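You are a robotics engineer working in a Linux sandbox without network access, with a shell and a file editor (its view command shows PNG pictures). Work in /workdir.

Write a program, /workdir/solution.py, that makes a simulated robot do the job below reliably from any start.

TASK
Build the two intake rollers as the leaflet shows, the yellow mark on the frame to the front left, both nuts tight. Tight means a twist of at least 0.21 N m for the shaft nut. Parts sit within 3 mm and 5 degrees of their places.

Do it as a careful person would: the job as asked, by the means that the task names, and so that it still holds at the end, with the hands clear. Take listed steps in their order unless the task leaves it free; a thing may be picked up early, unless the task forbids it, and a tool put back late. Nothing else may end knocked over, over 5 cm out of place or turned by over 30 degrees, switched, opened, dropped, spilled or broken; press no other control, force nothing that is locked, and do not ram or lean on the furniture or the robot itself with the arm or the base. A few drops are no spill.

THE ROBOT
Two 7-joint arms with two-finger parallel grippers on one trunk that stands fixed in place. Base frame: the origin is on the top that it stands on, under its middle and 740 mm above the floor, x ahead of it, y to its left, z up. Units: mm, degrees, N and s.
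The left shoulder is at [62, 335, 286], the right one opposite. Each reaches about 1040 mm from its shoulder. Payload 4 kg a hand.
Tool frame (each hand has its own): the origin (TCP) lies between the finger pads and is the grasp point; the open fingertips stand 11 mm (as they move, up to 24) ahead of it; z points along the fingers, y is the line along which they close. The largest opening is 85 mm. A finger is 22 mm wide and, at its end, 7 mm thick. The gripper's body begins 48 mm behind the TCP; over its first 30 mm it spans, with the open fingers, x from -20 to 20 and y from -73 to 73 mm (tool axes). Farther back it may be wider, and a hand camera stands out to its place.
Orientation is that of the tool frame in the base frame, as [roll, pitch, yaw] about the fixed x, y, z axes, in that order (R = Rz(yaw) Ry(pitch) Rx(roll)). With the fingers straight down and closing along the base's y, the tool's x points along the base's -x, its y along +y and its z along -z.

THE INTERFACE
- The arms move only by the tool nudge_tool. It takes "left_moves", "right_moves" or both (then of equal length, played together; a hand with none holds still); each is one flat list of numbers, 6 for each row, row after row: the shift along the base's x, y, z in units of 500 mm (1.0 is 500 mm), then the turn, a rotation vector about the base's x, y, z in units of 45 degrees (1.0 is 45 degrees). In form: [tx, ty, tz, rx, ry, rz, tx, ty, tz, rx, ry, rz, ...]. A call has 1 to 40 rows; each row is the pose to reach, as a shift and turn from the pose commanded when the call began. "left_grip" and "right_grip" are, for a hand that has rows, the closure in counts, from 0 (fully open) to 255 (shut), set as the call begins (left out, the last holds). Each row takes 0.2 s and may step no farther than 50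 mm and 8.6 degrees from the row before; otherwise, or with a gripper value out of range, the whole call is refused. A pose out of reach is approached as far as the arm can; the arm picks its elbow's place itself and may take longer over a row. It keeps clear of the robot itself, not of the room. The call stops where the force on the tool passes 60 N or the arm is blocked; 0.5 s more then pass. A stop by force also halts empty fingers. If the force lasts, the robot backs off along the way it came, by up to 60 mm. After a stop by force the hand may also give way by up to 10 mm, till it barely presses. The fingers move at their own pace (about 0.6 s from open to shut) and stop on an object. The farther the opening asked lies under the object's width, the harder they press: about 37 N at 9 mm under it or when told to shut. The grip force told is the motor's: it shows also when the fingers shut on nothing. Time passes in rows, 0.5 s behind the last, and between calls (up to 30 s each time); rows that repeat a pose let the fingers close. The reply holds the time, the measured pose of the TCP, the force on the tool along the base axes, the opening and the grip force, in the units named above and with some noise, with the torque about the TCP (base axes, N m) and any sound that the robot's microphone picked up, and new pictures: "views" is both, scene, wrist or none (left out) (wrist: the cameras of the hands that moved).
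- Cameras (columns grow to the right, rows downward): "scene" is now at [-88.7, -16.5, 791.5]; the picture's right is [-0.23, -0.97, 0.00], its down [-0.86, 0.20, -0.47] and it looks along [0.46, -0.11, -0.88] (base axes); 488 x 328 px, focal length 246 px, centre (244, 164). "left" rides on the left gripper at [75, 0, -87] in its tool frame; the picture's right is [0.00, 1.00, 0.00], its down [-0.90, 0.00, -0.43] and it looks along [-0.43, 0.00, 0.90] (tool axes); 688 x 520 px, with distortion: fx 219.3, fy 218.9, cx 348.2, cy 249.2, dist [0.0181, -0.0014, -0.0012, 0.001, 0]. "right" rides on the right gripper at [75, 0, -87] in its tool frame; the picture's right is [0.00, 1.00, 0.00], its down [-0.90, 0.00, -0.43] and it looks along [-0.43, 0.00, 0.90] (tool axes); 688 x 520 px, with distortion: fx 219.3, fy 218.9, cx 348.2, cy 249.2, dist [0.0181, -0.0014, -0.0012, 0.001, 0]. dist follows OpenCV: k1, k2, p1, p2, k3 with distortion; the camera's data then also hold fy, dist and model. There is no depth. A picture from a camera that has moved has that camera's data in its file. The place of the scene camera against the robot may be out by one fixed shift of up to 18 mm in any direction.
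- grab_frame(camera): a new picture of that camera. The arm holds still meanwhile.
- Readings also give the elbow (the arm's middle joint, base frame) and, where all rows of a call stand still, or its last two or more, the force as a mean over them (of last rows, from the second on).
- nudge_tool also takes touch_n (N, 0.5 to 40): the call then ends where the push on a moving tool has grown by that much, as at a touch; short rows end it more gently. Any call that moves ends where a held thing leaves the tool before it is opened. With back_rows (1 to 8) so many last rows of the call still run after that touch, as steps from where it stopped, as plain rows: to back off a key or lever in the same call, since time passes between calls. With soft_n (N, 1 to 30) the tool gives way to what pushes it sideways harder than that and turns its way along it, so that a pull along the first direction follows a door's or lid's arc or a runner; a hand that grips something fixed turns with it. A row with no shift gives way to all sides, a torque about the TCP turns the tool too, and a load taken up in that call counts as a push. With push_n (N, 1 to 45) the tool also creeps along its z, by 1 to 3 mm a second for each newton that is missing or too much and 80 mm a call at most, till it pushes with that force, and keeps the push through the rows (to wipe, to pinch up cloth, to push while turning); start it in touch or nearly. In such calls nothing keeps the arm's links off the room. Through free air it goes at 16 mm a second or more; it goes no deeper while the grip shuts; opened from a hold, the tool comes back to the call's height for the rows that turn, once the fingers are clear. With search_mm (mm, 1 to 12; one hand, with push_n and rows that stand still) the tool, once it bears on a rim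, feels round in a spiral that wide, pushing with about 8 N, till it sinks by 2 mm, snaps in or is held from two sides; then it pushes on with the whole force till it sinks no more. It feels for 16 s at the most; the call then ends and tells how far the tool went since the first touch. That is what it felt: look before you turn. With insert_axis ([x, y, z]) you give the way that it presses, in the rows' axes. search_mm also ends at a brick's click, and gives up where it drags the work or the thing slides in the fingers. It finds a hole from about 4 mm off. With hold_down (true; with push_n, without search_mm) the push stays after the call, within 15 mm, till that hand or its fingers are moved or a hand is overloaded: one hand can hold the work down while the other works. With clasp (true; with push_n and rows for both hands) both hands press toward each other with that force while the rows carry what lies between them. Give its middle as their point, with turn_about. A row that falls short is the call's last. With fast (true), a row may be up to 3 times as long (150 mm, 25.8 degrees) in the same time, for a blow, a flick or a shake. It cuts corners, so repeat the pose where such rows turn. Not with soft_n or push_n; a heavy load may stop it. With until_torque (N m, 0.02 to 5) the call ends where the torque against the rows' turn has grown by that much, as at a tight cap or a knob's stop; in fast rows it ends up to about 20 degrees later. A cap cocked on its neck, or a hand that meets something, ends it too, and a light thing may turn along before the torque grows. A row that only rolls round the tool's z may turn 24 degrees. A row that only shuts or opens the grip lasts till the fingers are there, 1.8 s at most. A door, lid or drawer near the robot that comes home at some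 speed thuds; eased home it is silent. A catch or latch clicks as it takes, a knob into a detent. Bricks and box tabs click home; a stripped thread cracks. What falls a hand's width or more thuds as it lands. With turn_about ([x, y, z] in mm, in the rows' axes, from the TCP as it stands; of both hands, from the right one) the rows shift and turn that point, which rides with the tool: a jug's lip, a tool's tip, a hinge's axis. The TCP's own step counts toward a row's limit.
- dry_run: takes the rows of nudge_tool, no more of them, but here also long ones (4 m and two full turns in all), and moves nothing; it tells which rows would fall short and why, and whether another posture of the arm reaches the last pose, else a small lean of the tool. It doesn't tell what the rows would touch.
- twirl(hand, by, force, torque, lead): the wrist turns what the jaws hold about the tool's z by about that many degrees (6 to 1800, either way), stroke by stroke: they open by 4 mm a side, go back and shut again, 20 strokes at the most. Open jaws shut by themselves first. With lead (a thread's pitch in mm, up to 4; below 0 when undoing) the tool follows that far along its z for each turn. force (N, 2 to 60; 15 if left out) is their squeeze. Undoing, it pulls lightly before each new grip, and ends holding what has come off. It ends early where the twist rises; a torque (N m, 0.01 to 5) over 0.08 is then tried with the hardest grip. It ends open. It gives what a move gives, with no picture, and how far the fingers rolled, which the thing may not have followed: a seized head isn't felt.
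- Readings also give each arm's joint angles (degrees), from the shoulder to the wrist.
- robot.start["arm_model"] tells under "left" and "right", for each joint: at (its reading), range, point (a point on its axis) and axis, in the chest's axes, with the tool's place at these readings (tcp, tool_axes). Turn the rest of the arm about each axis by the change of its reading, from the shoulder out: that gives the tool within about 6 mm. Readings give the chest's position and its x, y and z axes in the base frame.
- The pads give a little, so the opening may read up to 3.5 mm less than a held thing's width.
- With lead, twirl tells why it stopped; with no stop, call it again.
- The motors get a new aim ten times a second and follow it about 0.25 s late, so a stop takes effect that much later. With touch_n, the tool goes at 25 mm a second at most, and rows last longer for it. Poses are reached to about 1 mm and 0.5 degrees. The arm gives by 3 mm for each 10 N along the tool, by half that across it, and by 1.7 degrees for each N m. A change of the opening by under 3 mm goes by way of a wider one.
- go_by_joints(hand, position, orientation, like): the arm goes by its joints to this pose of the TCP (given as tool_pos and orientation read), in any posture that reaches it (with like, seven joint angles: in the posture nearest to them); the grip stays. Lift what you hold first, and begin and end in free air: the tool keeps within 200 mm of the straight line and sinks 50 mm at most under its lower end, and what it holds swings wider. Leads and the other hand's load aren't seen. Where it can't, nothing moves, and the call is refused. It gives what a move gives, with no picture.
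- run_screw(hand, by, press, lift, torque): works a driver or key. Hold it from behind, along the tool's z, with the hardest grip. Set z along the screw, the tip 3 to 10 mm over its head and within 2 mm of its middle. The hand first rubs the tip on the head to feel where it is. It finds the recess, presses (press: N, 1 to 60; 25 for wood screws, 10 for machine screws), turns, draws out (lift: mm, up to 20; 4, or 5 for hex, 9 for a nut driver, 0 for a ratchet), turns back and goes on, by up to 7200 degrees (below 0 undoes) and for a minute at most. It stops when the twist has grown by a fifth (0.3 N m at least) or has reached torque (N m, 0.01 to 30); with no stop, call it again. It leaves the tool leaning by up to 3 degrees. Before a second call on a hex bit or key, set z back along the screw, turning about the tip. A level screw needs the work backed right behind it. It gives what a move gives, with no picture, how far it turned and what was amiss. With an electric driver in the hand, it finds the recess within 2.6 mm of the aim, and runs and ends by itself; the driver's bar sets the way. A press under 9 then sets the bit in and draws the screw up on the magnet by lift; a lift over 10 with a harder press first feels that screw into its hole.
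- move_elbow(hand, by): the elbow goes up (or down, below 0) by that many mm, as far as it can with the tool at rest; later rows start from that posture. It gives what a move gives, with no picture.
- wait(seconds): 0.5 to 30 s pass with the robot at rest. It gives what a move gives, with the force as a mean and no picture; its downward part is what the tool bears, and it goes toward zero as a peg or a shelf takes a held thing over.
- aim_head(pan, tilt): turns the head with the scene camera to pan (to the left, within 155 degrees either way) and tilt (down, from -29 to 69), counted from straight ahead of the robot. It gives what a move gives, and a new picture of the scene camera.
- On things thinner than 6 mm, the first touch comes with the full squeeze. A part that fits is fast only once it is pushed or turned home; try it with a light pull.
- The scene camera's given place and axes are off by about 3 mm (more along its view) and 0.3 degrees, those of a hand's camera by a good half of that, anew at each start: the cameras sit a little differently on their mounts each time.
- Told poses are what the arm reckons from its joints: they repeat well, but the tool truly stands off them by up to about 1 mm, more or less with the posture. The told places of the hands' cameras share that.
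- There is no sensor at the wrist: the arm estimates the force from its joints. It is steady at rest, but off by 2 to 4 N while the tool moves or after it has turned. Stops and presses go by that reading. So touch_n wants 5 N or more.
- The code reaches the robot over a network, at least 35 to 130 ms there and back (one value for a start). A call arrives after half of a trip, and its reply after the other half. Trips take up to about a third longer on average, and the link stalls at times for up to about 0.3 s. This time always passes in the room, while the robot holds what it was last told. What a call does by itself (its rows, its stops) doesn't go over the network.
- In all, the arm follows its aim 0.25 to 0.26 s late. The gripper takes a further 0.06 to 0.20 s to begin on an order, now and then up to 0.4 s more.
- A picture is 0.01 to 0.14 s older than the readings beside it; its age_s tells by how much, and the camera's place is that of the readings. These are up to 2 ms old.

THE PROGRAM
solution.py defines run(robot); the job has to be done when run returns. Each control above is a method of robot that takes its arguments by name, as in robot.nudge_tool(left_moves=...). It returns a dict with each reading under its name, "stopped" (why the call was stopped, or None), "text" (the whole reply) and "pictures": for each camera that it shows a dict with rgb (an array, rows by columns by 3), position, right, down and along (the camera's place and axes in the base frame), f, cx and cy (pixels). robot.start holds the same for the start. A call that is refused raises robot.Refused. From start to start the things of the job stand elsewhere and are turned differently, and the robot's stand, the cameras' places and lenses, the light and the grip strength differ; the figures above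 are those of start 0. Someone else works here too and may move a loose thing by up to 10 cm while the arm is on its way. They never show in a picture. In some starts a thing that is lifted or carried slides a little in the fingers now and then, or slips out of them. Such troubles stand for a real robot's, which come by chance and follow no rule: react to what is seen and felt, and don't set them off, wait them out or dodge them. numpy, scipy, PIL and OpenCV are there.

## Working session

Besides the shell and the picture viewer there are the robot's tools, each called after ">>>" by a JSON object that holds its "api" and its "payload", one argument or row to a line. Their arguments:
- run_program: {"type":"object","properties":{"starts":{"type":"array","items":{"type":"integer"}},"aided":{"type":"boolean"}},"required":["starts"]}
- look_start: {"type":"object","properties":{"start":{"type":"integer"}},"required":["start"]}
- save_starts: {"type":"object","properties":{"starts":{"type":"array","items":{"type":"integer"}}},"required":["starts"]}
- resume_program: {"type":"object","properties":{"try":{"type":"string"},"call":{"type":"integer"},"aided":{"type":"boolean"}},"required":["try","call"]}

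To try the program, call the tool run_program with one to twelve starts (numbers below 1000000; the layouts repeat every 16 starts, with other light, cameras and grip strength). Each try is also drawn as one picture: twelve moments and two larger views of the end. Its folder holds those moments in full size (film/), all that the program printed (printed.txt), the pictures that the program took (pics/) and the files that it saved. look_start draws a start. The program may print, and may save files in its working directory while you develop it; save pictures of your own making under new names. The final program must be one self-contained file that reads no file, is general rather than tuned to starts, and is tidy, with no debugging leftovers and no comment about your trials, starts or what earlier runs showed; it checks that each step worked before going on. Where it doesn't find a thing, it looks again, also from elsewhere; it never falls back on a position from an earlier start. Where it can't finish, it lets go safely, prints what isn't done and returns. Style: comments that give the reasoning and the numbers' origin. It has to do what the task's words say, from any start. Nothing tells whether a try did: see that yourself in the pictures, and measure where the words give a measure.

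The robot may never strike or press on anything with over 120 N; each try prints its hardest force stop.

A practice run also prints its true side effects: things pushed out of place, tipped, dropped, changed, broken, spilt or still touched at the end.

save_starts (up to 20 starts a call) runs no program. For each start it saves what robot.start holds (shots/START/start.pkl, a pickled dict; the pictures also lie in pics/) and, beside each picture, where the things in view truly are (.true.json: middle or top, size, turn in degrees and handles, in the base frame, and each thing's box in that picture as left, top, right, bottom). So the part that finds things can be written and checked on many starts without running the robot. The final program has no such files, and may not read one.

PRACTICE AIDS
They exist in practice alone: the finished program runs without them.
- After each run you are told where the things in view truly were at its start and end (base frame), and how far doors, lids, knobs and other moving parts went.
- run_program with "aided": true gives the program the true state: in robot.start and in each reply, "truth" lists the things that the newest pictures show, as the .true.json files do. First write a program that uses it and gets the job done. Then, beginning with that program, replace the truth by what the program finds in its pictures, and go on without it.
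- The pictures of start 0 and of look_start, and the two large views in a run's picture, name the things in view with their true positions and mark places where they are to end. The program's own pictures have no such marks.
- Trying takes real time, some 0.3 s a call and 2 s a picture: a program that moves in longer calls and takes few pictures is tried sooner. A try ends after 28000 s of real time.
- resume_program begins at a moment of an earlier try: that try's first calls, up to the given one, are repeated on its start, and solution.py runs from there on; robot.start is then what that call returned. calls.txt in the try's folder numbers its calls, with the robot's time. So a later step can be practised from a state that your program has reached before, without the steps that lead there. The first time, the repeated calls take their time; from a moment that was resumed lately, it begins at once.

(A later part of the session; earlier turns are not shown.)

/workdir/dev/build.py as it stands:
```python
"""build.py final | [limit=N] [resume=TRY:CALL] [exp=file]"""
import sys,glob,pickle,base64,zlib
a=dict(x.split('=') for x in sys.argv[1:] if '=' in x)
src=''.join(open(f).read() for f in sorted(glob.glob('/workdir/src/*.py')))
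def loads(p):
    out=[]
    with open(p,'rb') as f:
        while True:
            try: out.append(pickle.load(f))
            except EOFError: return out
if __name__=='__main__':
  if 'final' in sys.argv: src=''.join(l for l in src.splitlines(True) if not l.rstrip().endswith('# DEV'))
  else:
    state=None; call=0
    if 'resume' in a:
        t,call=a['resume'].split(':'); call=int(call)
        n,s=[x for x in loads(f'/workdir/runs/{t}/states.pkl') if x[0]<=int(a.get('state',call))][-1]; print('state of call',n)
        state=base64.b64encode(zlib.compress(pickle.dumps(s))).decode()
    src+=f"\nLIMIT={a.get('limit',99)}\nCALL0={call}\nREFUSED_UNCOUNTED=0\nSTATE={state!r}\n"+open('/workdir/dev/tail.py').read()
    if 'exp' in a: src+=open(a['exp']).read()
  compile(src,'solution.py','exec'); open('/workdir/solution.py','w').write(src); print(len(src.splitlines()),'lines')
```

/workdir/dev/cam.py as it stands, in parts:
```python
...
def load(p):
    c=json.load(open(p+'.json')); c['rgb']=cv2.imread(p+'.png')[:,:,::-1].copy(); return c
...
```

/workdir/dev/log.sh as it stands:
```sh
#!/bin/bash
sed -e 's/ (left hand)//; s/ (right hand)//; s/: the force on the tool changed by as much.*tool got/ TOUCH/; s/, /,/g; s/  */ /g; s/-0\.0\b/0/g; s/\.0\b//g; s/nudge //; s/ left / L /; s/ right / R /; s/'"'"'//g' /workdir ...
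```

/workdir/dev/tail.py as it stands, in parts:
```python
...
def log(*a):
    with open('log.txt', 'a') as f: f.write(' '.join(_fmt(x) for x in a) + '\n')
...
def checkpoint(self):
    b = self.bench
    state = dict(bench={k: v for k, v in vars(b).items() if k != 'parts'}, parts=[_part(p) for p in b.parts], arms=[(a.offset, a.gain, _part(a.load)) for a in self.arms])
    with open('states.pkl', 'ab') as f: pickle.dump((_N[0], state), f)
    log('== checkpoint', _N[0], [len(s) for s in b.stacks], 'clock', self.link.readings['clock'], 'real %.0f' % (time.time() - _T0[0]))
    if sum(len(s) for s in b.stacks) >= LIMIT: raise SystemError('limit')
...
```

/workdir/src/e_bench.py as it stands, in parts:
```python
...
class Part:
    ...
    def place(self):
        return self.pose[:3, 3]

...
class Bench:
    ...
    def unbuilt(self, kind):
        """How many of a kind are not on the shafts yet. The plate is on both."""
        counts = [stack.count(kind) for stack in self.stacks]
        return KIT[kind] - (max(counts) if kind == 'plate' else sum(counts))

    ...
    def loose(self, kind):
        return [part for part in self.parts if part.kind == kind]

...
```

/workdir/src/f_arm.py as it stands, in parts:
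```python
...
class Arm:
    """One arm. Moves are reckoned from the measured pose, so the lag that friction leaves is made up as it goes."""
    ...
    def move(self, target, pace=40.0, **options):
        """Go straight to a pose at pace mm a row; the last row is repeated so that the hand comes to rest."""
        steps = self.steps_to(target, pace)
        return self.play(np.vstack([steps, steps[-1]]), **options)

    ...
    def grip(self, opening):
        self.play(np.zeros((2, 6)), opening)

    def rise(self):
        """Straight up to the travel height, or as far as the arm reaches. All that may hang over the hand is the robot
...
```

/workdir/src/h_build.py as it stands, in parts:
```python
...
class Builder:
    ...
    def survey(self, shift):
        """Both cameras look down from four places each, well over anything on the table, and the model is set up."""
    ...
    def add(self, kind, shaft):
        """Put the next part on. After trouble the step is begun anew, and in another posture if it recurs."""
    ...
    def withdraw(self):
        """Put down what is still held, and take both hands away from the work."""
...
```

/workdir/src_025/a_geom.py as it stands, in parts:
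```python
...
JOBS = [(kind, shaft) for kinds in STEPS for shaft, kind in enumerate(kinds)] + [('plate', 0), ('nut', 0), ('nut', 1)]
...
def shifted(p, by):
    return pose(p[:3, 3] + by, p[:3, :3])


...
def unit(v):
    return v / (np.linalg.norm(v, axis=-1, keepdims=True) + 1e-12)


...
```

>>> {"api": "run_program", "payload": {
  "starts": [37,39,40,41]
}}

```text
start 37: the program ran to its end; ended at 1181 s after 485 calls; force stops 0; side effects: none; picture: runs/027_start37/film.png
truly, at the start (base frame, mm): long spacer middle [418.0, -139.0, 24.0], turned 37.0 degrees; green intake wheel middle [655.0, -32.0, 21.0], turned -75.0 degrees; short spacer middle [412.0, -334.0, 6.0], turned -53.0 degrees; orange intake wheel middle [796.0, 213.0, 21.0], turned -147.0 degrees; short spacer middle [554.0, 350.0, 6.0], turned -27.0 degrees; green intake wheel middle [556.0, 216.0, 21.0], turned 36.0 degrees; short spacer middle [261.0, -127.0, 18.0], turned -98.0 degrees; short spacer middle [738.0, 360.0, 6.0], turned 109.0 degrees; orange intake wheel middle [337.0, -155.0, 21.0], turned -162.0 degrees; short spacer middle [481.0, -120.0, 18.0], turned 64.0 degrees; green intake wheel middle [166.0, -129.0, 19.0], turned -106.0 degrees; short spacer middle [800.0, 83.0, 18.0], turned -49.0 degrees; orange intake wheel middle [611.0, 83.0, 21.0], turned 7.0 degrees; long spacer middle [709.0, 276.0, 24.0], turned -175.0 degrees; side plate middle [233.0, -255.0, 26.0], turned 135.0 degrees; shaft nut middle [682.0, 320.0, 19.0], turned 11.0 degrees
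truly, at the end (base frame, mm): green intake wheel middle [446.0, -43.0, 63.0], turned -75.0 degrees; orange intake wheel middle [446.0, -43.0, 95.0], turned -135.0 degrees; green intake wheel middle [523.0, 35.0, 82.0], turned 45.0 degrees; orange intake wheel middle [523.0, 35.0, 51.0], turned -135.0 degrees; green intake wheel middle [445.0, -43.0, 126.0], turned 165.0 degrees; orange intake wheel middle [524.0, 35.0, 114.0], turned -15.0 degrees; side plate middle [485.0, -3.0, 154.0], turned -135.0 degrees; shaft nut middle [445.0, -43.0, 165.0], turned -39.0 degrees; shaft nut middle [523.0, 35.0, 165.0], turned -26.0 degrees; drill pack charger cord middle [107.0, 693.0, 29.0]
short spacer: the part slipped out of the fingers
orange wheel: the fingers did not close on the part
short spacer: the part has shifted in the fingers
Both rollers are built and both nuts are tight.

start 39: the program ran to its end; ended at 1106 s after 444 calls; force stops 0; side effects: none; picture: runs/027_start39/film.png
truly, at the start (base frame, mm): long spacer middle [644.0, 43.0, 24.0], turned 52.0 degrees; green intake wheel middle [505.0, -102.0, 21.0], turned -176.0 degrees; short spacer middle [594.0, 159.0, 18.0], turned -64.0 degrees; orange intake wheel middle [384.0, 232.0, 21.0], turned 34.0 degrees; short spacer middle [534.0, 510.0, 6.0], turned 83.0 degrees; green intake wheel middle [673.0, 333.0, 19.0], turned 149.0 degrees; short spacer middle [646.0, -39.0, 18.0], turned 165.0 degrees; short spacer middle [326.0, 392.0, 6.0], turned 64.0 degrees; orange intake wheel middle [655.0, -240.0, 21.0], turned 15.0 degrees; short spacer middle [611.0, -358.0, 6.0], turned -73.0 degrees; green intake wheel middle [350.0, -185.0, 17.0], turned 29.0 degrees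; short spacer middle [555.0, 286.0, 18.0], turned -25.0 degrees; orange intake wheel middle [670.0, 223.0, 20.0], turned -18.0 degrees; long spacer middle [576.0, 391.0, 24.0], turned -143.0 degrees; side plate middle [495.0, -265.0, 26.0], turned -180.0 degrees; shaft nut middle [443.0, 458.0, 19.0], turned -29.0 degrees
truly, at the end (base frame, mm): green intake wheel middle [495.0, 35.0, 63.0], turned -150.0 degrees; orange intake wheel middle [495.0, 145.0, 51.0], turned 30.0 degrees; green intake wheel middle [495.0, 145.0, 82.0], turned 90.0 degrees; orange intake wheel middle [495.0, 35.0, 95.0], turned 30.0 degrees; green intake wheel middle [495.0, 35.0, 126.0], turned 90.0 degrees; orange intake wheel middle [495.0, 145.0, 114.0], turned -90.0 degrees; side plate middle [495.0, 89.0, 154.0], turned -90.0 degrees; shaft nut middle [495.0, 145.0, 165.0], turned -157.0 degrees; shaft nut middle [495.0, 35.0, 165.0], turned 53.0 degrees
side plate: the part slipped out of the fingers
Both rollers are built and both nuts are tight.

start 40: the program ran to its end; ended at 1104 s after 439 calls; force stops 0; side effects: none; picture: runs/027_start40/film.png
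truly, at the start (base frame, mm): long spacer middle [650.0, -229.0, 24.0], turned 2.0 degrees; green intake wheel middle [661.0, -430.0, 21.0], turned -12.0 degrees; short spacer middle [390.0, -13.0, 18.0], turned -141.0 degrees; orange intake wheel middle [512.0, 75.0, 21.0], turned 129.0 degrees; short spacer middle [676.0, -26.0, 6.0], turned -139.0 degrees; green intake wheel middle [385.0, 151.0, 21.0], turned 54.0 degrees; short spacer middle [620.0, -121.0, 18.0], turned 124.0 degrees; short spacer middle [636.0, 154.0, 18.0], turned -131.0 degrees; orange intake wheel middle [541.0, -315.0, 21.0], turned 147.0 degrees; short spacer middle [639.0, -174.0, 18.0], turned -137.0 degrees; green intake wheel middle [391.0, -376.0, 21.0], turned 136.0 degrees; short spacer middle [565.0, 264.0, 18.0], turned -2.0 degrees; orange intake wheel middle [660.0, 50.0, 21.0], turned -72.0 degrees; long spacer middle [379.0, 268.0, 24.0], turned 104.0 degrees; side plate middle [495.0, -465.0, 26.0], turned -180.0 degrees; shaft nut middle [425.0, 240.0, 19.0], turned 90.0 degrees
truly, at the end (base frame, mm): green intake wheel middle [495.0, -165.0, 126.0], turned 30.0 degrees; orange intake wheel middle [495.0, -55.0, 51.0], turned 150.0 degrees; green intake wheel middle [495.0, -165.0, 63.0], turned 30.0 degrees; orange intake wheel middle [495.0, -55.0, 114.0], turned -150.0 degrees; green intake wheel middle [495.0, -55.0, 82.0], turned -150.0 degrees; orange intake wheel middle [495.0, -165.0, 95.0], turned -90.0 degrees; side plate middle [495.0, -110.0, 154.0], turned -90.0 degrees; shaft nut middle [495.0, -55.0, 165.0], turned 38.0 degrees; shaft nut middle [495.0, -165.0, 165.0], turned 9.0 degrees
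shaft nut: the part slipped out of the fingers
Both rollers are built and both nuts are tight.

start 41: the program ran to its end; ended at 1159 s after 464 calls; force stops 0; side effects: none; picture: runs/027_start41/film.png
truly, at the start (base frame, mm): long spacer middle [418.0, -195.0, 24.0], turned 122.0 degrees; green intake wheel middle [556.0, -169.0, 21.0], turned 21.0 degrees; short spacer middle [455.0, -300.0, 11.0], turned -139.0 degrees; orange intake wheel middle [616.0, 340.0, 16.0], turned 53.0 degrees; short spacer middle [762.0, 51.0, 18.0], turned 178.0 degrees; green intake wheel middle [738.0, 363.0, 10.0], turned -159.0 degrees; short spacer middle [711.0, 199.0, 18.0], turned -38.0 degrees; orange intake wheel middle [303.0, -181.0, 21.0], turned 25.0 degrees; short spacer middle [325.0, -318.0, 18.0], turned 174.0 degrees; green intake wheel middle [266.0, -68.0, 21.0], turned 112.0 degrees; short spacer middle [460.0, 145.0, 18.0], turned -141.0 degrees; orange intake wheel middle [627.0, -62.0, 21.0], turned 25.0 degrees; long spacer middle [658.0, 134.0, 24.0], turned -61.0 degrees; side plate middle [233.0, -255.0, 26.0], turned 135.0 degrees; shaft nut middle [702.0, 288.0, 19.0], turned 70.0 degrees; shaft nut middle [757.0, 240.0, 19.0], turned -54.0 degrees
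truly, at the end (base frame, mm): green intake wheel middle [445.0, -42.0, 63.0], turned 45.0 degrees; orange intake wheel middle [523.0, 35.0, 114.0], turned 46.0 degrees; green intake wheel middle [445.0, -43.0, 126.0], turned 165.0 degrees; short spacer middle [445.0, -42.0, 110.0], turned -34.0 degrees; orange intake wheel middle [445.0, -43.0, 95.0], turned 105.0 degrees; short spacer middle [523.0, 35.0, 98.0], turned -135.0 degrees; green intake wheel middle [523.0, 35.0, 82.0], turned 165.0 degrees; orange intake wheel middle [523.0, 35.0, 51.0], turned 45.0 degrees; side plate middle [484.0, -4.0, 154.0], turned -135.0 degrees; shaft nut middle [445.0, -43.0, 165.0], turned -42.0 degrees; shaft nut middle [523.0, 35.0, 165.0], turned -151.0 degrees; drill pack charger cord middle [107.0, 693.0, 29.0]
orange wheel: the fingers did not close on the part
Both rollers are built and both nuts are tight.
```

```bash
cd /workdir/dev; for t in 37 39 40 41; do ./log.sh 027_start$t > /tmp/l$t.txt; echo "=== $t: refused $(grep -c REFUSED /tmp/l$t.txt)"; grep -E "REFUSED|twirl" /tmp/l$t.txt | cut -c1-250; grep -n "TROUBLE.*\(slipped\|shifted\)" /tmp/l$t.txt | cut -d: -f1 | while read n; do echo ---; sed -n "$((n-7)),$((n+8))p" /tmp/l$t.txt | cut -c1-200; done; done
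```

```text
=== 37: refused 0
#443 t794 twirl L {by: 900,lead: 1.25,torque: 0.4} -> [444.8 -42.5 182.1] F [0.6 -0.5 -1.1] op 42.90 fingers rolled: 900 strokes: 6
#445 t857 twirl L {by: 900,lead: 1.25,torque: 0.4} -> [445.3 -41.9 184.3] F [-0.2 0 -0.7] op 42.00 fingers rolled: 830 strokes: 6
#447 t918 twirl L {by: 900,lead: 1.25,torque: 0.4} -> [445 -42.7 184.1] F [0.5 -0.5 -2.2] op 42.50 fingers rolled: 464 strokes: 6 stopped: the twist at the wrist rose to the torque asked for
#449 t931 twirl L {by: 180,lead: 1.25,torque: 0.3} -> [444.8 -43.7 186] F [-0.3 -0.7 -2.7] op 42.90 fingers rolled: 1 strokes: 2 stopped: the twist at the wrist rose to the torque asked for
#476 t1026 twirl L {by: 900,lead: 1.25,torque: 0.4} -> [523 34.8 182.8] F [0.1 1.4 -0.4] op 44.90 fingers rolled: 810 strokes: 6
#478 t1099 twirl L {by: 900,lead: 1.25,torque: 0.4} -> [522.8 35.4 183.5] F [-0.1 2.8 -2.4] op 44.90 fingers rolled: 900 strokes: 6
#480 t1161 twirl L {by: 900,lead: 1.25,torque: 0.4} -> [523.4 35.2 182.6] F [-2.1 2.9 -0.4] op 44.90 fingers rolled: 476 strokes: 6 stopped: the twist at the wrist rose to the torque asked for
#482 t1174 twirl L {by: 180,lead: 1.25,torque: 0.3} -> [523.6 35.6 185.4] F [-2.3 2.1 -1.4] op 42.50 fingers rolled: 1 strokes: 2 stopped: the twist at the wrist rose to the torque asked for
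---
#108 t196 L 9 [-0.4 1 -39.8 -0.3 0.1 0] {touch_n: 8} -> [552.5 343.1 28.7] F [-1.7 -0.9 0.5] op 36.10
#109 t198 L 2 [0 0 0 0 0 0] {left_grip: 220} -> [552.4 343.1 28.6] F [-1.9 -0.8 0.5] op 21.60
#110 t199 L 5 [-0.1 -0.7 60 0.1 0.1 0] -> [552.5 342.6 89] F [-0.3 -0.1 -0.4] op 21.60
#111 pic left
held short [-8 -0.4 20.4] moved [-0.3 0.4 1.2] [-0.3 0 -0.1] 0.99
travel L [441 -47.1 100.8] cost 0.00 [19] (1 1 2 2) [64 44 0 68 34 87 -122] [64 53 0 75 36 74 -131]
#112 t201 go_by L -> [485.5 211.2 94.4] F [0 1.6 1.8] op 13.20 [1.3 -0.1 2.1 0.1 -1.2 -0.5 1]
== TROUBLE short the part slipped out of the fingers
#113 t202 L 2 [0 0 0 0 0 0] {left_grip: 156} -> [485.6 211.4 94.3] F [-0.2 1.3 1.4] op 32.80
#114 t205 L 8 [0 0 133.7 0 0 0] -> [485.2 212.1 227.9] F [0.2 -0.1 -1.2] op 32.80
travel L [456.8 122.1 216.6] cost 32.00 [0] (2) [37 26 0 90 15 70 -115] [37 27 0 91 15 68 -116]
#115 t206 L 5 [-28.4 -90 0.1 -21.7 8.1 4.5] -> [456.6 121.6 228.5] F [0.4 0.4 -1.5] op 32.80
#116 t208 L 2 [0.2 0.5 -11.9 0.1 -0.1 0] {left_grip: 0} -> [457 122.8 216.4] F [-1 -0.3 0] op 85.10
#117 pic left
board [2.3 -2.3] 0.89
found ((green [553.5 214.5 21.5] 0.00 36.68 1.15) (orange [608.4 81.9 21.5] 0.00 7.85 1.12) (nut [678.9 317.4 19] 0.00 0.38 0.96) (nut [731.4 238.1 19] 0.00 0.01 0.95) (short [477.8 205.4 6.3] 0.00 60
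---
#262 t458 L 5 [-0.3 -0.1 127.7 0 0.1 0] -> [586.3 -27.2 227.8] F [0.4 -0.6 0.3] op 21.60
#263 t459 L 4 [-68.7 57.6 0.2 0 0 0] -> [517.9 30.3 228.1] F [-0.1 -0.4 -0.3] op 21.60
#264 t460 L 3 [-0.3 0.1 -25.4 0 -0.1 0] -> [517.6 30.3 202.2] F [0.3 0.9 0.4] op 21.60
#265 pic left
held short [-6.5 -0.2 21.4] moved [1 1 -0.5] [5 -6.5 -3.7] 0.78
tip shares (0.94 0.88 0.59 0.65)
tip [-0.6 0.5 0]
== TROUBLE short the part has shifted in the fingers
#266 t462 L 3 [0 0 25.8 0 0 0] -> [517.8 30.4 228.6] F [0.4 -0.6 0.1] op 21.60
#267 pic left
held short [-6.6 -0.1 21.6] moved [0.1 0 -0.2] [0.3 -0.4 0] 0.78
travel L [354.4 -147.3 43.4] cost 0.00 [0] (1 1) [71 54 0 66 23 75 -128] [71 58 0 68 24 69 -130]
#268 t464 go_by L -> [455.3 -79.1 280.2] F [0.6 0.4 -0.9] op 21.60 [0.5 -0.1 0.9 0 -0.3 -0.3 0.4]
#269 t465 go_by L -> [354.8 -147.5 103.1] F [0.4 -0.1 0.8] op 21.60 [-0.2 0.1 -0.1 -0.2 0.1 0.1 0.2]
#270 t466 L 2 [-0.4 0.2 0.3 -0.1 0 0.1] -> [353.9 -147.4 104.2] F [-0.6 0.2 0.1] op 21.60
#271 t470 L 14 [0.5 0.1 -61.8 -0.1 0.1 0.1] {touch_n: 8} -> [354.9 -147 43.5] F [1.1 0.1 3.9] op 21.60
=== 39: refused 0
#401 t738 twirl L {by: 900,lead: 1.25,torque: 0.4} -> [495.2 34.4 183.1] F [0.8 0.7 0] op 41.60 fingers rolled: 900 strokes: 6
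#403 t801 twirl L {by: 900,lead: 1.25,torque: 0.4} -> [495.5 34.8 184.7] F [-0.2 1.8 2.6] op 41.90 fingers rolled: 830 strokes: 6
#405 t853 twirl L {by: 900,lead: 1.25,torque: 0.4} -> [495.2 34.1 184.9] F [0.5 -1.6 1.8] op 41.90 fingers rolled: 464 strokes: 5 stopped: the twist at the wrist rose to the torque asked for
#407 t865 twirl L {by: 180,lead: 1.25,torque: 0.3} -> [495.2 34.1 186] F [-1.5 1 0.5] op 41.90 fingers rolled: 2 strokes: 2 stopped: the twist at the wrist rose to the torque asked for
#436 t966 twirl L {by: 900,lead: 1.25,torque: 0.4} -> [495.5 144.4 183.7] F [-1.3 2.5 2] op 44.20 fingers rolled: 890 strokes: 6
#438 t1039 twirl L {by: 900,lead: 1.25,torque: 0.4} -> [495.3 144.7 183.3] F [-1.5 2.5 2.3] op 43.50 fingers rolled: 900 strokes: 6
#440 t1088 twirl L {by: 900,lead: 1.25,torque: 0.4} -> [495 144.2 185.8] F [-0.8 1.6 -0.9] op 41.90 fingers rolled: 373 strokes: 5 stopped: the twist at the wrist rose to the torque asked for
#442 t1101 twirl L {by: 180,lead: 1.25,torque: 0.3} -> [495.2 145.7 185.5] F [0.3 1.5 0.2] op 41.90 fingers rolled: 1 strokes: 2 stopped: the twist at the wrist rose to the torque asked for
---
board [1.7 -3] 0.90
found ((plate [494.1 -265.5 26] 0.00 30.08 0.99))
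travel R [494.1 -265.5 41.2] cost 0.00 [0] () [33 25 35 94 -15 66 6] [32 44 35 107 -38 41 26]
#336 t575 R 2 [0.4 0.7 -19.8 -0.1 -0.3 -0.2] {right_grip: 101} -> [493.7 -265.8 81.8] F [1.3 1.9 1.5] op 51.20
#337 t578 R 10 [0.4 0.3 -40.6 -0.2 0.2 0.4] {touch_n: 8} -> [493.8 -265.1 41.1] F [0 -0.2 0.1] op 51.20
#338 t579 R 2 [0 0 0 0 0 0] {right_grip: 170} -> [493.9 -265.1 41.2] F [0.1 -0.4 0.3] op 38.10
#339 t580 R 4 [0.2 -0.4 60 0.2 0.1 0] -> [494.5 -265.4 101.5] F [0.4 0.3 -1] op 28.50
== TROUBLE plate the part slipped out of the fingers
#340 t582 R 2 [0 0 0 0 0 0] {right_grip: 109} -> [494.5 -265.4 101.4] F [0.3 0.4 -1.3] op 49.30
#341 t584 R 8 [0 0 126.6 0 0 0] -> [494.1 -266.1 227.7] F [-0.1 1 -0.8] op 49.30
travel R [427.9 -339.7 216.6] cost 32.00 [0] (1) [-12 8 0 116 -17 50 71] [-12 9 0 117 -18 48 72]
#342 t588 go_by R -> [427.8 -339.7 227.8] F [-0.7 -0.2 -0.1] op 49.30 [2.8 0 3.7 0.1 -1.1 0.3 1.3]
#343 t589 R 2 [0.1 0 -11.2 -0.3 0 0] {right_grip: 0} -> [427.5 -339.5 216.4] F [-1.1 0.2 -0.3] op 85.10
#344 pic right
board [0.2 -1.7] 0.77
found ((plate [495.4 -269.9 26] 0.00 37.50 0.98))
=== 40: refused 0
#380 t712 twirl L {by: 900,lead: 1.25,torque: 0.4} -> [495.2 -164.9 182.1] F [0.5 -0.9 2.3] op 41.60 fingers rolled: 900 strokes: 6
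#382 t772 twirl L {by: 900,lead: 1.25,torque: 0.4} -> [494.8 -164.8 184.9] F [2 -2.4 0.6] op 42.10 fingers rolled: 770 strokes: 5
#384 t827 twirl L {by: 900,lead: 1.25,torque: 0.4} -> [495.4 -164.4 184.1] F [1.3 -1 0.6] op 42.10 fingers rolled: 515 strokes: 5 stopped: the twist at the wrist rose to the torque asked for
#386 t839 twirl L {by: 180,lead: 1.25,torque: 0.3} -> [495.8 -164.6 185.8] F [1 -1.9 0.4] op 42.10 fingers rolled: 1 strokes: 2 stopped: the twist at the wrist rose to the torque asked for
#431 t972 twirl R {by: 900,lead: 1.25,torque: 0.4} -> [496.1 -55.6 183.2] F [-1.2 -1 0.3] op 41.60 fingers rolled: 900 strokes: 6
#433 t1034 twirl R {by: 900,lead: 1.25,torque: 0.4} -> [495.7 -55.5 183.8] F [-0.5 0.2 -0.1] op 42.10 fingers rolled: 840 strokes: 6
#435 t1086 twirl R {by: 900,lead: 1.25,torque: 0.4} -> [496.4 -55.7 184.2] F [-1.4 0.5 -0.7] op 42.10 fingers rolled: 439 strokes: 5 stopped: the twist at the wrist rose to the torque asked for
#437 t1098 twirl R {by: 180,lead: 1.25,torque: 0.3} -> [495.9 -55.4 185.8] F [-0.5 -1 0.6] op 42.10 fingers rolled: 2 strokes: 2 stopped: the twist at the wrist rose to the torque asked for
---
#393 t852 L 2 [-0.9 0.6 -19.4 0 0 -0.3] {left_grip: 126} -> [425 241.8 79.7] F [0.3 0.3 1.5] op 43.20
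#394 t854 L 10 [0.1 -0.9 -40.1 0 0 0.2] {touch_n: 8} -> [425 240.2 40] F [0 -1.6 -1] op 43.20
#395 t856 L 2 [0 0 0 0 0 0] {left_grip: 198} -> [424.8 240.4 40.1] F [0.3 -1.7 -1] op 28.10
#396 pic left
nut shares (0.73 0.66 0.72 0.26)
held nut [-0.3 0.3 21.1] moved [-0.4 -0.1 0] [2.3 -0.7 0] 0.73
#397 t858 L 4 [0.3 0.5 59.5 0 0 0.1] -> [426 241.2 100.1] F [-0.7 -1.4 -2.1] op 17.20
== TROUBLE nut the part slipped out of the fingers
#398 t859 L 2 [0 0 0 0 0 0] {left_grip: 136} -> [425.8 241.3 99] F [0.1 -1.1 -1.9] op 40.00
#399 t862 L 8 [0 0 129 0 0 0] -> [425.5 240.6 228.9] F [0.7 -1.9 -1.1] op 40.00
travel L [395 336.6 216.6] cost 32.00 [0] (2) [15 10 35 116 -24 59 104] [15 11 35 117 -26 57 106]
#400 t864 L 7 [-30.5 96 -0.9 -15.1 0.2 35.5] -> [394.9 336.7 227.5] F [0.1 -0.7 -0.8] op 40.00
#401 t865 L 2 [0.1 -0.1 -10.9 -0.1 -0.1 0.2] {left_grip: 0} -> [394.7 337 216.8] F [-0.9 -0.7 -0.8] op 85.30
#402 pic left
board [-0.3 0.4] 0.98
found ((nut [415.7 242.9 22] 29.56 4.49 0.84))
=== 41: refused 0
#423 t775 twirl L {by: 900,lead: 1.25,torque: 0.4} -> [445.7 -43.6 183.5] F [-2 0.8 3.8] op 44.30 fingers rolled: 860 strokes: 6
#425 t848 twirl L {by: 900,lead: 1.25,torque: 0.4} -> [445.1 -42.7 184.3] F [-1.7 -0.6 4.4] op 44.70 fingers rolled: 900 strokes: 6
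#427 t907 twirl L {by: 900,lead: 1.25,torque: 0.4} -> [445.3 -43.4 183.7] F [-0.4 0 -1.6] op 42.00 fingers rolled: 413 strokes: 6 stopped: the twist at the wrist rose to the torque asked for
#429 t920 twirl L {by: 180,lead: 1.25,torque: 0.3} -> [445.3 -43 186.4] F [0.7 -0.3 -0.9] op 42.00 fingers rolled: 1 strokes: 2 stopped: the twist at the wrist rose to the torque asked for
#456 t1016 twirl L {by: 900,lead: 1.25,torque: 0.4} -> [523.3 34.4 184.5] F [-1.5 0.7 3.5] op 44.30 fingers rolled: 860 strokes: 6
#458 t1089 twirl L {by: 900,lead: 1.25,torque: 0.4} -> [523.6 34.4 183.4] F [-1.5 1.4 4.2] op 43.70 fingers rolled: 900 strokes: 6
#460 t1141 twirl L {by: 900,lead: 1.25,torque: 0.4} -> [523.2 34.5 185.7] F [0.3 -0.8 -1.4] op 42.00 fingers rolled: 438 strokes: 5 stopped: the twist at the wrist rose to the torque asked for
#462 t1153 twirl L {by: 180,lead: 1.25,torque: 0.3} -> [523 36 185.8] F [0.9 0.3 -0.4] op 42.00 fingers rolled: 1 strokes: 2 stopped: the twist at the wrist rose to the torque asked for
```

View /workdir/runs/027_start41/film.png

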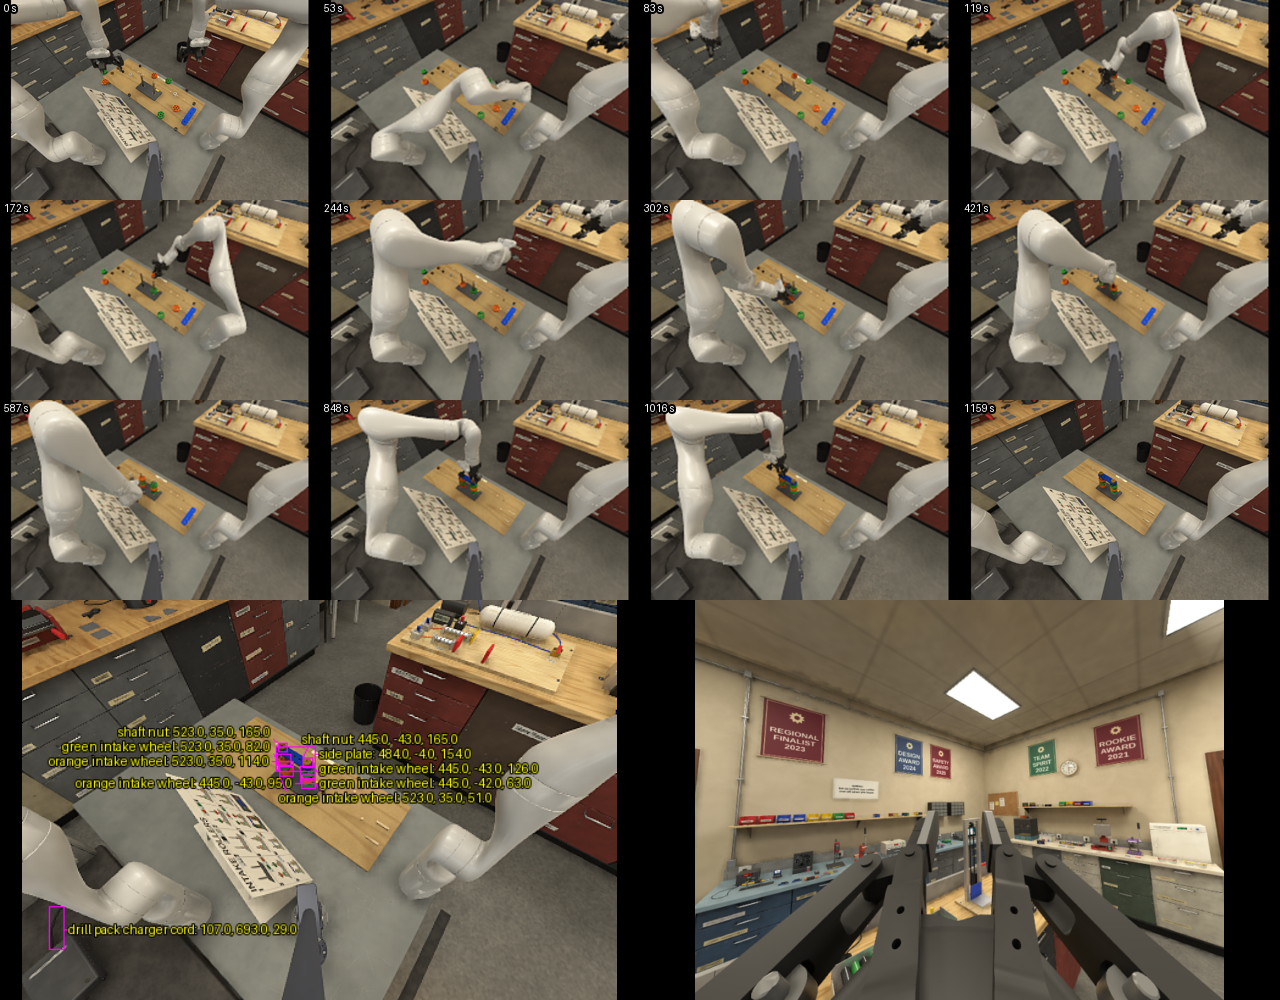

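```bash
cd /workdir/dev; cat tail.py; cat > exp5.py <<'EOF'

def experiment(robot):
    b = Builder(robot); b.survey((0, 0, 0))
    rng = np.random.default_rng(int(abs(b.bench.parts[0].place[0]) * 1000))
    b.tighten = lambda shaft: b.tight.append(shaft)
    _follow = Arm.follow; armed = [False]
    def follow(arm, way):
        if armed[0] and arm.load and len(way) > 2 and way[-1].shape == (4, 4) and way[-1][2, 3] > 200:
            armed[0] = False
            _follow(arm, way[:-1])
            d = (way[-2] - way[-1])[:3, 3]; r = rng.uniform(0, 60)
            arm.move(shifted(way[-1], unit(d) * r + np.r_[rng.normal(0, 2, 2), 0]))
            log('== DROP', arm.load.kind, r); print('drop', arm.load.kind, round(r), end='; ')
            w = arm.load.width
            try: arm.grip(w + 5)
            except Trouble: pass
            arm.grip(w - 10)
        _follow(arm, way)
    Arm.follow = follow
    class Gone(Exception): pass
    _search = b.search
    def search(kind, count, looks):
        _search(kind, count, looks)
        if looks is None and not b.bench.loose(kind): raise Gone()
    b.search = search
    missing = 0
    for kind, shaft in JOBS:
        checkpoint(b)
        if kind == 'plate' and missing: break
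        armed[0] = True
        try:
            b.add(kind, shaft)
            known = len(b.bench.loose(kind)) - b.bench.unbuilt(kind)
            if known: print('UNSEEN', kind, known); log('== UNSEEN', kind, known)
        except (Trouble, Gone) as e:
            print('FAILED', kind, e); log('== FAILED', kind, e); missing += 1
            for arm in b.arms: arm.lost = None; arm.rise()
    b.withdraw()
EOF
cd ..; python3 dev/build.py exp=dev/exp5.py
```

```text
# ---- development wrapper ----
import pickle, time, traceback, base64, zlib
np.set_printoptions(precision=1, suppress=True, linewidth=250)
_N = [CALL0]
def _fmt(a):
    if isinstance(a, (float, np.floating)): return '%.2f' % a
    if isinstance(a, np.ndarray): return '[' + ' '.join('%.1f' % x for x in a.ravel()) + ']'
    if isinstance(a, (list, tuple)): return '(' + ' '.join(_fmt(x) for x in a) + ')'
    return str(a)
def log(*a):
    with open('log.txt', 'a') as f: f.write(' '.join(_fmt(x) for x in a) + '\n')
_call = Link.call
def _logged(self, control, **k):
    _N[0] += 1
    try:
        r = _call(self, control, **k)
    except Trouble as e:
        log('#%d' % _N[0], 'REFUSED', control, e); _N[0] -= REFUSED_UNCOUNTED
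        with open('replies.pkl', 'ab') as f: pickle.dump((control, k, str(e)), f)
        raise
    h = k.get('hand') or k.get('camera') or ('left' if 'left_moves' in k else 'right')
    with open('replies.pkl', 'ab') as f: pickle.dump((control, k, {a: b for a, b in r.items() if a != 'pictures'}), f)
    extra = [l for l in r['text'].split('\n') if l and not l.startswith(('left_', 'right_', 'chest', 'head', 'clock', 'left joints', 'right joints'))]
    if control == 'grab_frame' or h == 'scene': log('#%d' % _N[0], 'pic', h)
    else:
        rows = np.reshape(k.get(h + '_moves', np.zeros(6)), (-1, 6)) * (500, 500, 500, 45, 45, 45)
        log('#%d' % _N[0], 't%.0f' % r['clock'], control[:5], h, *((len(rows), rows[-1]) if control == 'nudge_tool' else ()), {a: b for a, b in k.items() if a not in ('hand', 'position', 'orientation', 'like') and 'moves' not in a} or '', '->', np.array(r[h + '_tool_pos']), 'F', np.array(r[h + '_wrist_force']), 'op', r[h + '_opening'], *((np.array(r[h + '_joint angles']) - k['like'],) if 'like' in k else ()), *extra)
    if 'truth' in r and r['truth']:
        with open('truth.pkl', 'ab') as f: pickle.dump((_N[0], r['truth']), f)
    return r
Link.call = _logged
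def _part(p): return None if p is None else dict(vars(p))
def _unpart(d):
    if d is None: return None
    p = Part(d['kind'], d['pose']); vars(p).update(d); return p
def checkpoint(self):
    b = self.bench
    state = dict(bench={k: v for k, v in vars(b).items() if k != 'parts'}, parts=[_part(p) for p in b.parts], arms=[(a.offset, a.gain, _part(a.load)) for a in self.arms])
    with open('states.pkl', 'ab') as f: pickle.dump((_N[0], state), f)
    log('== checkpoint', _N[0], [len(s) for s in b.stacks], 'clock', self.link.readings['clock'], 'real %.0f' % (time.time() - _T0[0]))
    if sum(len(s) for s in b.stacks) >= LIMIT: raise SystemError('limit')
_T0 = [0]
def _restore(self, shift=None):
    s = pickle.loads(zlib.decompress(base64.b64decode(STATE)))
    self.bench = Bench(None, None, None); vars(self.bench).update(s['bench']); self.bench.parts = [_unpart(p) for p in s['parts']]
    self.planner = Planner(self.bench, self.arms)
    for a, (o, g, l) in zip(self.arms, s['arms']): a.offset, a.gain, a.load = o, g, _unpart(l)
if STATE: Builder.survey = _restore
_run = run
def run(robot):
    _T0[0] = time.time()
    with open('replies.pkl', 'ab') as f: pickle.dump(('start', {}, {a: b for a, b in robot.start.items() if a != 'pictures'}), f)
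    try:
        (experiment if 'experiment' in globals() else _run)(robot)
    except Exception as e:
        log(traceback.format_exc()); print('EXC', repr(e)[:200])
    log('== end', _N[0], 'real %.0f' % (time.time() - _T0[0]))
2205 lines
```

>>> {"api": "run_program", "payload": {
  "starts": [6,7,8,10]
}}

```text
start 6: the program ran to its end; ended at 1330 s after 761 calls; force stops 0; side effects: none; picture: runs/028_start6/film.png
truly, at the start (base frame, mm): long spacer middle [356.0, -205.0, 24.0], turned 116.0 degrees; green intake wheel middle [431.0, -279.0, 21.0], turned -58.0 degrees; short spacer middle [477.0, 138.0, 18.0], turned -139.0 degrees; orange intake wheel middle [834.0, 167.0, 21.0], turned 131.0 degrees; short spacer middle [623.0, 306.0, 18.0], turned 130.0 degrees; green intake wheel middle [708.0, 40.0, 21.0], turned -72.0 degrees; short spacer middle [314.0, -243.0, 18.0], turned 104.0 degrees; short spacer middle [565.0, -46.0, 18.0], turned 29.0 degrees; orange intake wheel middle [151.0, -301.0, 10.0], turned -37.0 degrees; short spacer middle [351.0, -286.0, 18.0], turned 143.0 degrees; green intake wheel middle [228.0, -85.0, 21.0], turned -141.0 degrees; short spacer middle [611.0, 96.0, 18.0], turned 40.0 degrees; orange intake wheel middle [545.0, -105.0, 21.0], turned -144.0 degrees; long spacer middle [607.0, -67.0, 24.0], turned -62.0 degrees; side plate middle [233.0, -255.0, 26.0], turned 135.0 degrees; shaft nut middle [682.0, 293.0, 19.0], turned 45.0 degrees
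truly, at the end (base frame, mm): long spacer middle [523.0, 35.0, 123.0], turned -85.0 degrees; green intake wheel middle [446.0, -43.0, 63.0], turned -15.0 degrees; orange intake wheel middle [446.0, -43.0, 95.0], turned 165.0 degrees; green intake wheel middle [523.0, 35.0, 82.0], turned 45.0 degrees; orange intake wheel middle [523.0, 35.0, 101.0], turned 105.0 degrees; green intake wheel middle [446.0, -43.0, 126.0], turned 45.0 degrees; orange intake wheel middle [523.0, 35.0, 51.0], turned 107.0 degrees; side plate middle [233.0, -255.0, 26.0], turned 135.0 degrees; shaft nut middle [682.0, 293.0, 19.0], turned 45.0 degrees; shaft nut middle [735.0, 240.0, 19.0], turned 45.0 degrees
drop long 8; long spacer: the part slipped out of the fingers
drop short 24; short spacer: the part slipped out of the fingers
drop green 9; green wheel: the part slipped out of the fingers
drop orange 21; orange wheel: the part slipped out of the fingers
drop short 1; short spacer: the part slipped out of the fingers
short spacer: the fingers did not close on the part
drop short 51; short spacer: the part slipped out of the fingers
drop orange 21; orange wheel: the part slipped out of the fingers
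drop green 19; green wheel: the part slipped out of the fingers
drop short 41; short spacer: the part slipped out of the fingers
UNSEEN short -1
short spacer: no hand finds a clear way to it
short spacer: no hand finds a clear way to it
short spacer: no hand finds a clear way to it
short spacer: no hand finds a clear way to it
short spacer: no hand finds a clear way to it
short spacer: no hand finds a clear way to it
short spacer: no hand finds a clear way to it
short spacer: no hand finds a clear way to it
FAILED short the short spacer could not be put on
drop green 6; green wheel: the part slipped out of the fingers
drop orange 29; orange wheel: the part slipped out of the fingers
short spacer: no hand finds a clear way to it
short spacer: no hand finds a clear way to it
short spacer: no hand finds a clear way to it
short spacer: no hand finds a clear way to it
short spacer: no hand finds a clear way to it
short spacer: no hand finds a clear way to it
short spacer: no hand finds a clear way to it
short spacer: no hand finds a clear way to it
FAILED short the short spacer could not be put on
drop long 8; long spacer: the part slipped out of the fingers

start 7: the program ran to its end; ended at 1497 s after 882 calls; force stops 0; side effects: ir short a2 on the floor; picture: runs/028_start7/film.png
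truly, at the start (base frame, mm): long spacer middle [644.0, 43.0, 24.0], turned 52.0 degrees; green intake wheel middle [505.0, -102.0, 21.0], turned -176.0 degrees; short spacer middle [594.0, 159.0, 18.0], turned -64.0 degrees; orange intake wheel middle [384.0, 232.0, 21.0], turned 34.0 degrees; short spacer middle [534.0, 510.0, 6.0], turned 83.0 degrees; green intake wheel middle [672.0, 333.0, 19.0], turned 149.0 degrees; short spacer middle [646.0, -39.0, 18.0], turned 165.0 degrees; short spacer middle [326.0, 392.0, 6.0], turned 64.0 degrees; orange intake wheel middle [655.0, -240.0, 21.0], turned 15.0 degrees; short spacer middle [611.0, -357.0, 6.0], turned -73.0 degrees; green intake wheel middle [350.0, -185.0, 17.0], turned 29.0 degrees; short spacer middle [555.0, 286.0, 18.0], turned -25.0 degrees; orange intake wheel middle [670.0, 223.0, 20.0], turned -18.0 degrees; long spacer middle [576.0, 391.0, 24.0], turned -143.0 degrees; side plate middle [495.0, -265.0, 26.0], turned -180.0 degrees; shaft nut middle [443.0, 458.0, 19.0], turned -29.0 degrees
truly, at the end (base frame, mm): green intake wheel middle [494.0, 147.0, 82.0], turned 91.0 degrees; orange intake wheel middle [495.0, 37.0, 95.0], turned 30.0 degrees; green intake wheel middle [495.0, 37.0, 63.0], turned 150.0 degrees; short spacer middle [1725.0, 377.0, -729.0], turned -47.0 degrees; orange intake wheel middle [494.0, 146.0, 51.0], turned 30.0 degrees; green intake wheel middle [495.0, 37.0, 114.0], turned -30.0 degrees; orange intake wheel middle [494.0, 146.0, 101.0], turned -30.0 degrees; long spacer middle [494.0, 147.0, 123.0], turned 161.0 degrees; side plate middle [495.0, -265.0, 26.0], turned -180.0 degrees; shaft nut middle [443.0, 458.0, 19.0], turned -29.0 degrees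; shaft nut middle [500.0, 440.0, 19.0], turned 90.0 degrees
drop long 8; long spacer: the part slipped out of the fingers
drop short 8; short spacer: the part slipped out of the fingers
short spacer: the fingers did not close on the part
UNSEEN short -1
drop green 36; green wheel: the part slipped out of the fingers
drop orange 1; orange wheel: the part slipped out of the fingers
drop short 27; short spacer: the part slipped out of the fingers
UNSEEN short -1
drop short 52; short spacer: the part slipped out of the fingers
UNSEEN short -2
drop orange 29; orange wheel: the part slipped out of the fingers
drop green 28; green wheel: the part slipped out of the fingers
short spacer: no hand finds a clear way to it
short spacer: no hand finds a clear way to it
short spacer: no hand finds a clear way to it
short spacer: no hand finds a clear way to it
short spacer: no hand finds a clear way to it
short spacer: no hand finds a clear way to it
short spacer: no hand finds a clear way to it
short spacer: no hand finds a clear way to it
FAILED short the short spacer could not be put on
short spacer: no hand finds a clear way to it
short spacer: no hand finds a clear way to it
short spacer: no hand finds a clear way to it
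short spacer: no hand finds a clear way to it
short spacer: no hand finds a clear way to it
short spacer: no hand finds a clear way to it
short spacer: no hand finds a clear way to it
short spacer: no hand finds a clear way to it
FAILED short the short spacer could not be put on
drop green 8; green wheel: the part slipped out of the fingers
drop orange 31; orange wheel: the part slipped out of the fingers
short spacer: no hand finds a clear way to it
short spacer: no hand finds a clear way to it
short spacer: no hand finds a clear way to it
short spacer: no hand finds a clear way to it
short spacer: no hand finds a clear way to it
short spacer: no hand finds a clear way to it
short spacer: no hand finds a clear way to it
short spacer: no hand finds a clear way to it
FAILED short the short spacer could not be put on
drop long 24; long spacer: the part slipped out of the fingers
long spacer: the part slipped out of the fingers

start 8: the program ran to its end; ended at 1553 s after 858 calls; force stops 0; side effects: ir long a0 on the floor; ir green b3 on the floor; picture: runs/028_start8/film.png
truly, at the start (base frame, mm): long spacer middle [650.0, -229.0, 24.0], turned 2.0 degrees; green intake wheel middle [661.0, -430.0, 21.0], turned -12.0 degrees; short spacer middle [390.0, -13.0, 18.0], turned -141.0 degrees; orange intake wheel middle [512.0, 75.0, 21.0], turned 129.0 degrees; short spacer middle [676.0, -26.0, 6.0], turned -139.0 degrees; green intake wheel middle [385.0, 151.0, 21.0], turned 54.0 degrees; short spacer middle [620.0, -121.0, 18.0], turned 124.0 degrees; short spacer middle [636.0, 154.0, 18.0], turned -131.0 degrees; orange intake wheel middle [541.0, -315.0, 21.0], turned 147.0 degrees; short spacer middle [639.0, -174.0,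 18.0], turned -137.0 degrees; green intake wheel middle [391.0, -376.0, 21.0], turned 136.0 degrees; short spacer middle [565.0, 264.0, 18.0], turned -2.0 degrees; orange intake wheel middle [660.0, 50.0, 21.0], turned -72.0 degrees; long spacer middle [379.0, 268.0, 24.0], turned 104.0 degrees; side plate middle [495.0, -465.0, 26.0], turned -180.0 degrees; shaft nut middle [425.0, 240.0, 19.0], turned 90.0 degrees
truly, at the end (base frame, mm): green intake wheel middle [495.0, -164.0, 63.0], turned 30.0 degrees; orange intake wheel middle [495.0, -164.0, 95.0], turned -90.0 degrees; short spacer middle [495.0, -164.0, 111.0], turned -175.0 degrees; green intake wheel middle [494.0, -54.0, 82.0], turned 31.0 degrees; short spacer middle [536.0, -152.0, 32.0], turned 81.0 degrees; short spacer middle [495.0, -164.0, 79.0], turned -119.0 degrees; orange intake wheel middle [494.0, -54.0, 101.0], turned 90.0 degrees; green intake wheel middle [1456.0, -1090.0, -730.0], turned 56.0 degrees; short spacer middle [508.0, -110.0, 32.0], turned -77.0 degrees; orange intake wheel middle [494.0, -54.0, 51.0], turned -29.0 degrees; side plate middle [495.0, -465.0, 26.0], turned -180.0 degrees; shaft nut middle [425.0, 240.0, 19.0], turned 90.0 degrees; shaft nut middle [476.0, 245.0, 19.0], turned 157.0 degrees
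long spacer: the fingers did not close on the part
drop long 24; long spacer: the part slipped out of the fingers
UNSEEN long -1
drop short 53; short spacer: the part slipped out of the fingers
drop green 16; green wheel: the part slipped out of the fingers
UNSEEN green -1
drop orange 24; orange wheel: the part slipped out of the fingers
drop short 22; short spacer: the part slipped out of the fingers
drop short 2; short spacer: the part slipped out of the fingers
drop green 31; green wheel: the part slipped out of the fingers
UNSEEN green -1
drop short 13; short spacer: the part slipped out of the fingers
short spacer: a finger met something on the way down
short spacer: a finger met something on the way down
short spacer: a finger met something on the way down
short spacer: a finger met something on the way down
short spacer: a finger met something on the way down
short spacer: a finger met something on the way down
short spacer: a finger met something on the way down
short spacer: a finger met something on the way down
FAILED short the short spacer could not be put on
FAILED green 
drop orange 4; orange wheel: the part slipped out of the fingers
short spacer: a finger met something on the way down
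short spacer: a finger met something on the way down
short spacer: a finger met something on the way down
short spacer: a finger met something on the way down
short spacer: a finger met something on the way down
short spacer: a finger met something on the way down
short spacer: a finger met something on the way down
short spacer: the fingers did not close on the part
FAILED short the short spacer could not be put on
long spacer: no hand finds a clear way to it
long spacer: no hand finds a clear way to it
long spacer: no hand finds a clear way to it
long spacer: no hand finds a clear way to it
long spacer: no hand finds a clear way to it
long spacer: no hand finds a clear way to it
long spacer: no hand finds a clear way to it
long spacer: no hand finds a clear way to it
FAILED long the long spacer could not be put on

start 10: the program ran to its end; ended at 1122 s after 653 calls; force stops 0; side effects: ir orange b1 on the floor; picture: runs/028_start10/film.png
truly, at the start (base frame, mm): long spacer middle [371.0, -323.0, 24.0], turned -96.0 degrees; green intake wheel middle [593.0, -126.0, 21.0], turned -37.0 degrees; short spacer middle [132.0, 22.0, 6.0], turned -118.0 degrees; orange intake wheel middle [632.0, 116.0, 21.0], turned 127.0 degrees; short spacer middle [589.0, 306.0, 6.0], turned 135.0 degrees; green intake wheel middle [546.0, 172.0, 21.0], turned -101.0 degrees; short spacer middle [618.0, -64.0, 18.0], turned -75.0 degrees; short spacer middle [683.0, -9.0, 18.0], turned 109.0 degrees; orange intake wheel middle [469.0, -272.0, 18.0], turned 55.0 degrees; short spacer middle [520.0, -108.0, 18.0], turned -95.0 degrees; green intake wheel middle [296.0, -185.0, 21.0], turned -7.0 degrees; short spacer middle [806.0, 184.0, 18.0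], turned -111.0 degrees; orange intake wheel middle [753.0, 13.0, 18.0], turned -54.0 degrees; long spacer middle [814.0, 129.0, 24.0], turned -159.0 degrees; side plate middle [233.0, -255.0, 26.0], turned 135.0 degrees; shaft nut middle [682.0, 293.0, 19.0], turned 45.0 degrees
truly, at the end (base frame, mm): long spacer middle [440.0, -67.0, 38.0], turned -67.0 degrees; green intake wheel middle [445.0, -43.0, 63.0], turned -15.0 degrees; short spacer middle [523.0, 35.0, 66.0], turned 4.0 degrees; orange intake wheel middle [523.0, 35.0, 51.0], turned 165.0 degrees; green intake wheel middle [523.0, 35.0, 82.0], turned -136.0 degrees; short spacer middle [445.0, -42.0, 142.0], turned -89.0 degrees; orange intake wheel middle [-129.0, -1717.0, -715.0], turned 74.0 degrees; short spacer middle [523.0, 35.0, 98.0], turned -27.0 degrees; green intake wheel middle [446.0, -43.0, 126.0], turned 104.0 degrees; orange intake wheel middle [446.0, -42.0, 95.0], turned -75.0 degrees; side plate middle [233.0, -255.0, 26.0], turned 135.0 degrees; shaft nut middle [682.0, 293.0, 19.0], turned 45.0 degrees; shaft nut middle [735.0, 240.0, 19.0], turned 45.0 degrees
drop long 30; long spacer: the part slipped out of the fingers
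drop short 49; short spacer: the part slipped out of the fingers
short spacer: the fingers did not close on the part
drop green 29; green wheel: the part slipped out of the fingers
drop orange 0; orange wheel: the part slipped out of the fingers
drop short 43; short spacer: the part slipped out of the fingers
drop orange 11; orange wheel: the part slipped out of the fingers
UNSEEN orange -1
drop green 4; green wheel: the part slipped out of the fingers
drop short 31; short spacer: the part slipped out of the fingers
drop short 29; short spacer: the part slipped out of the fingers
drop green 44; green wheel: the part slipped out of the fingers
FAILED orange 
drop short 48; short spacer: the part slipped out of the fingers
long spacer: no hand finds a clear way to it
long spacer: no hand finds a clear way to it
long spacer: no hand finds a clear way to it
long spacer: no hand finds a clear way to it
long spacer: no hand finds a clear way to it
long spacer: no hand finds a clear way to it
long spacer: no hand finds a clear way to it
long spacer: no hand finds a clear way to it
FAILED long the long spacer could not be put on
```

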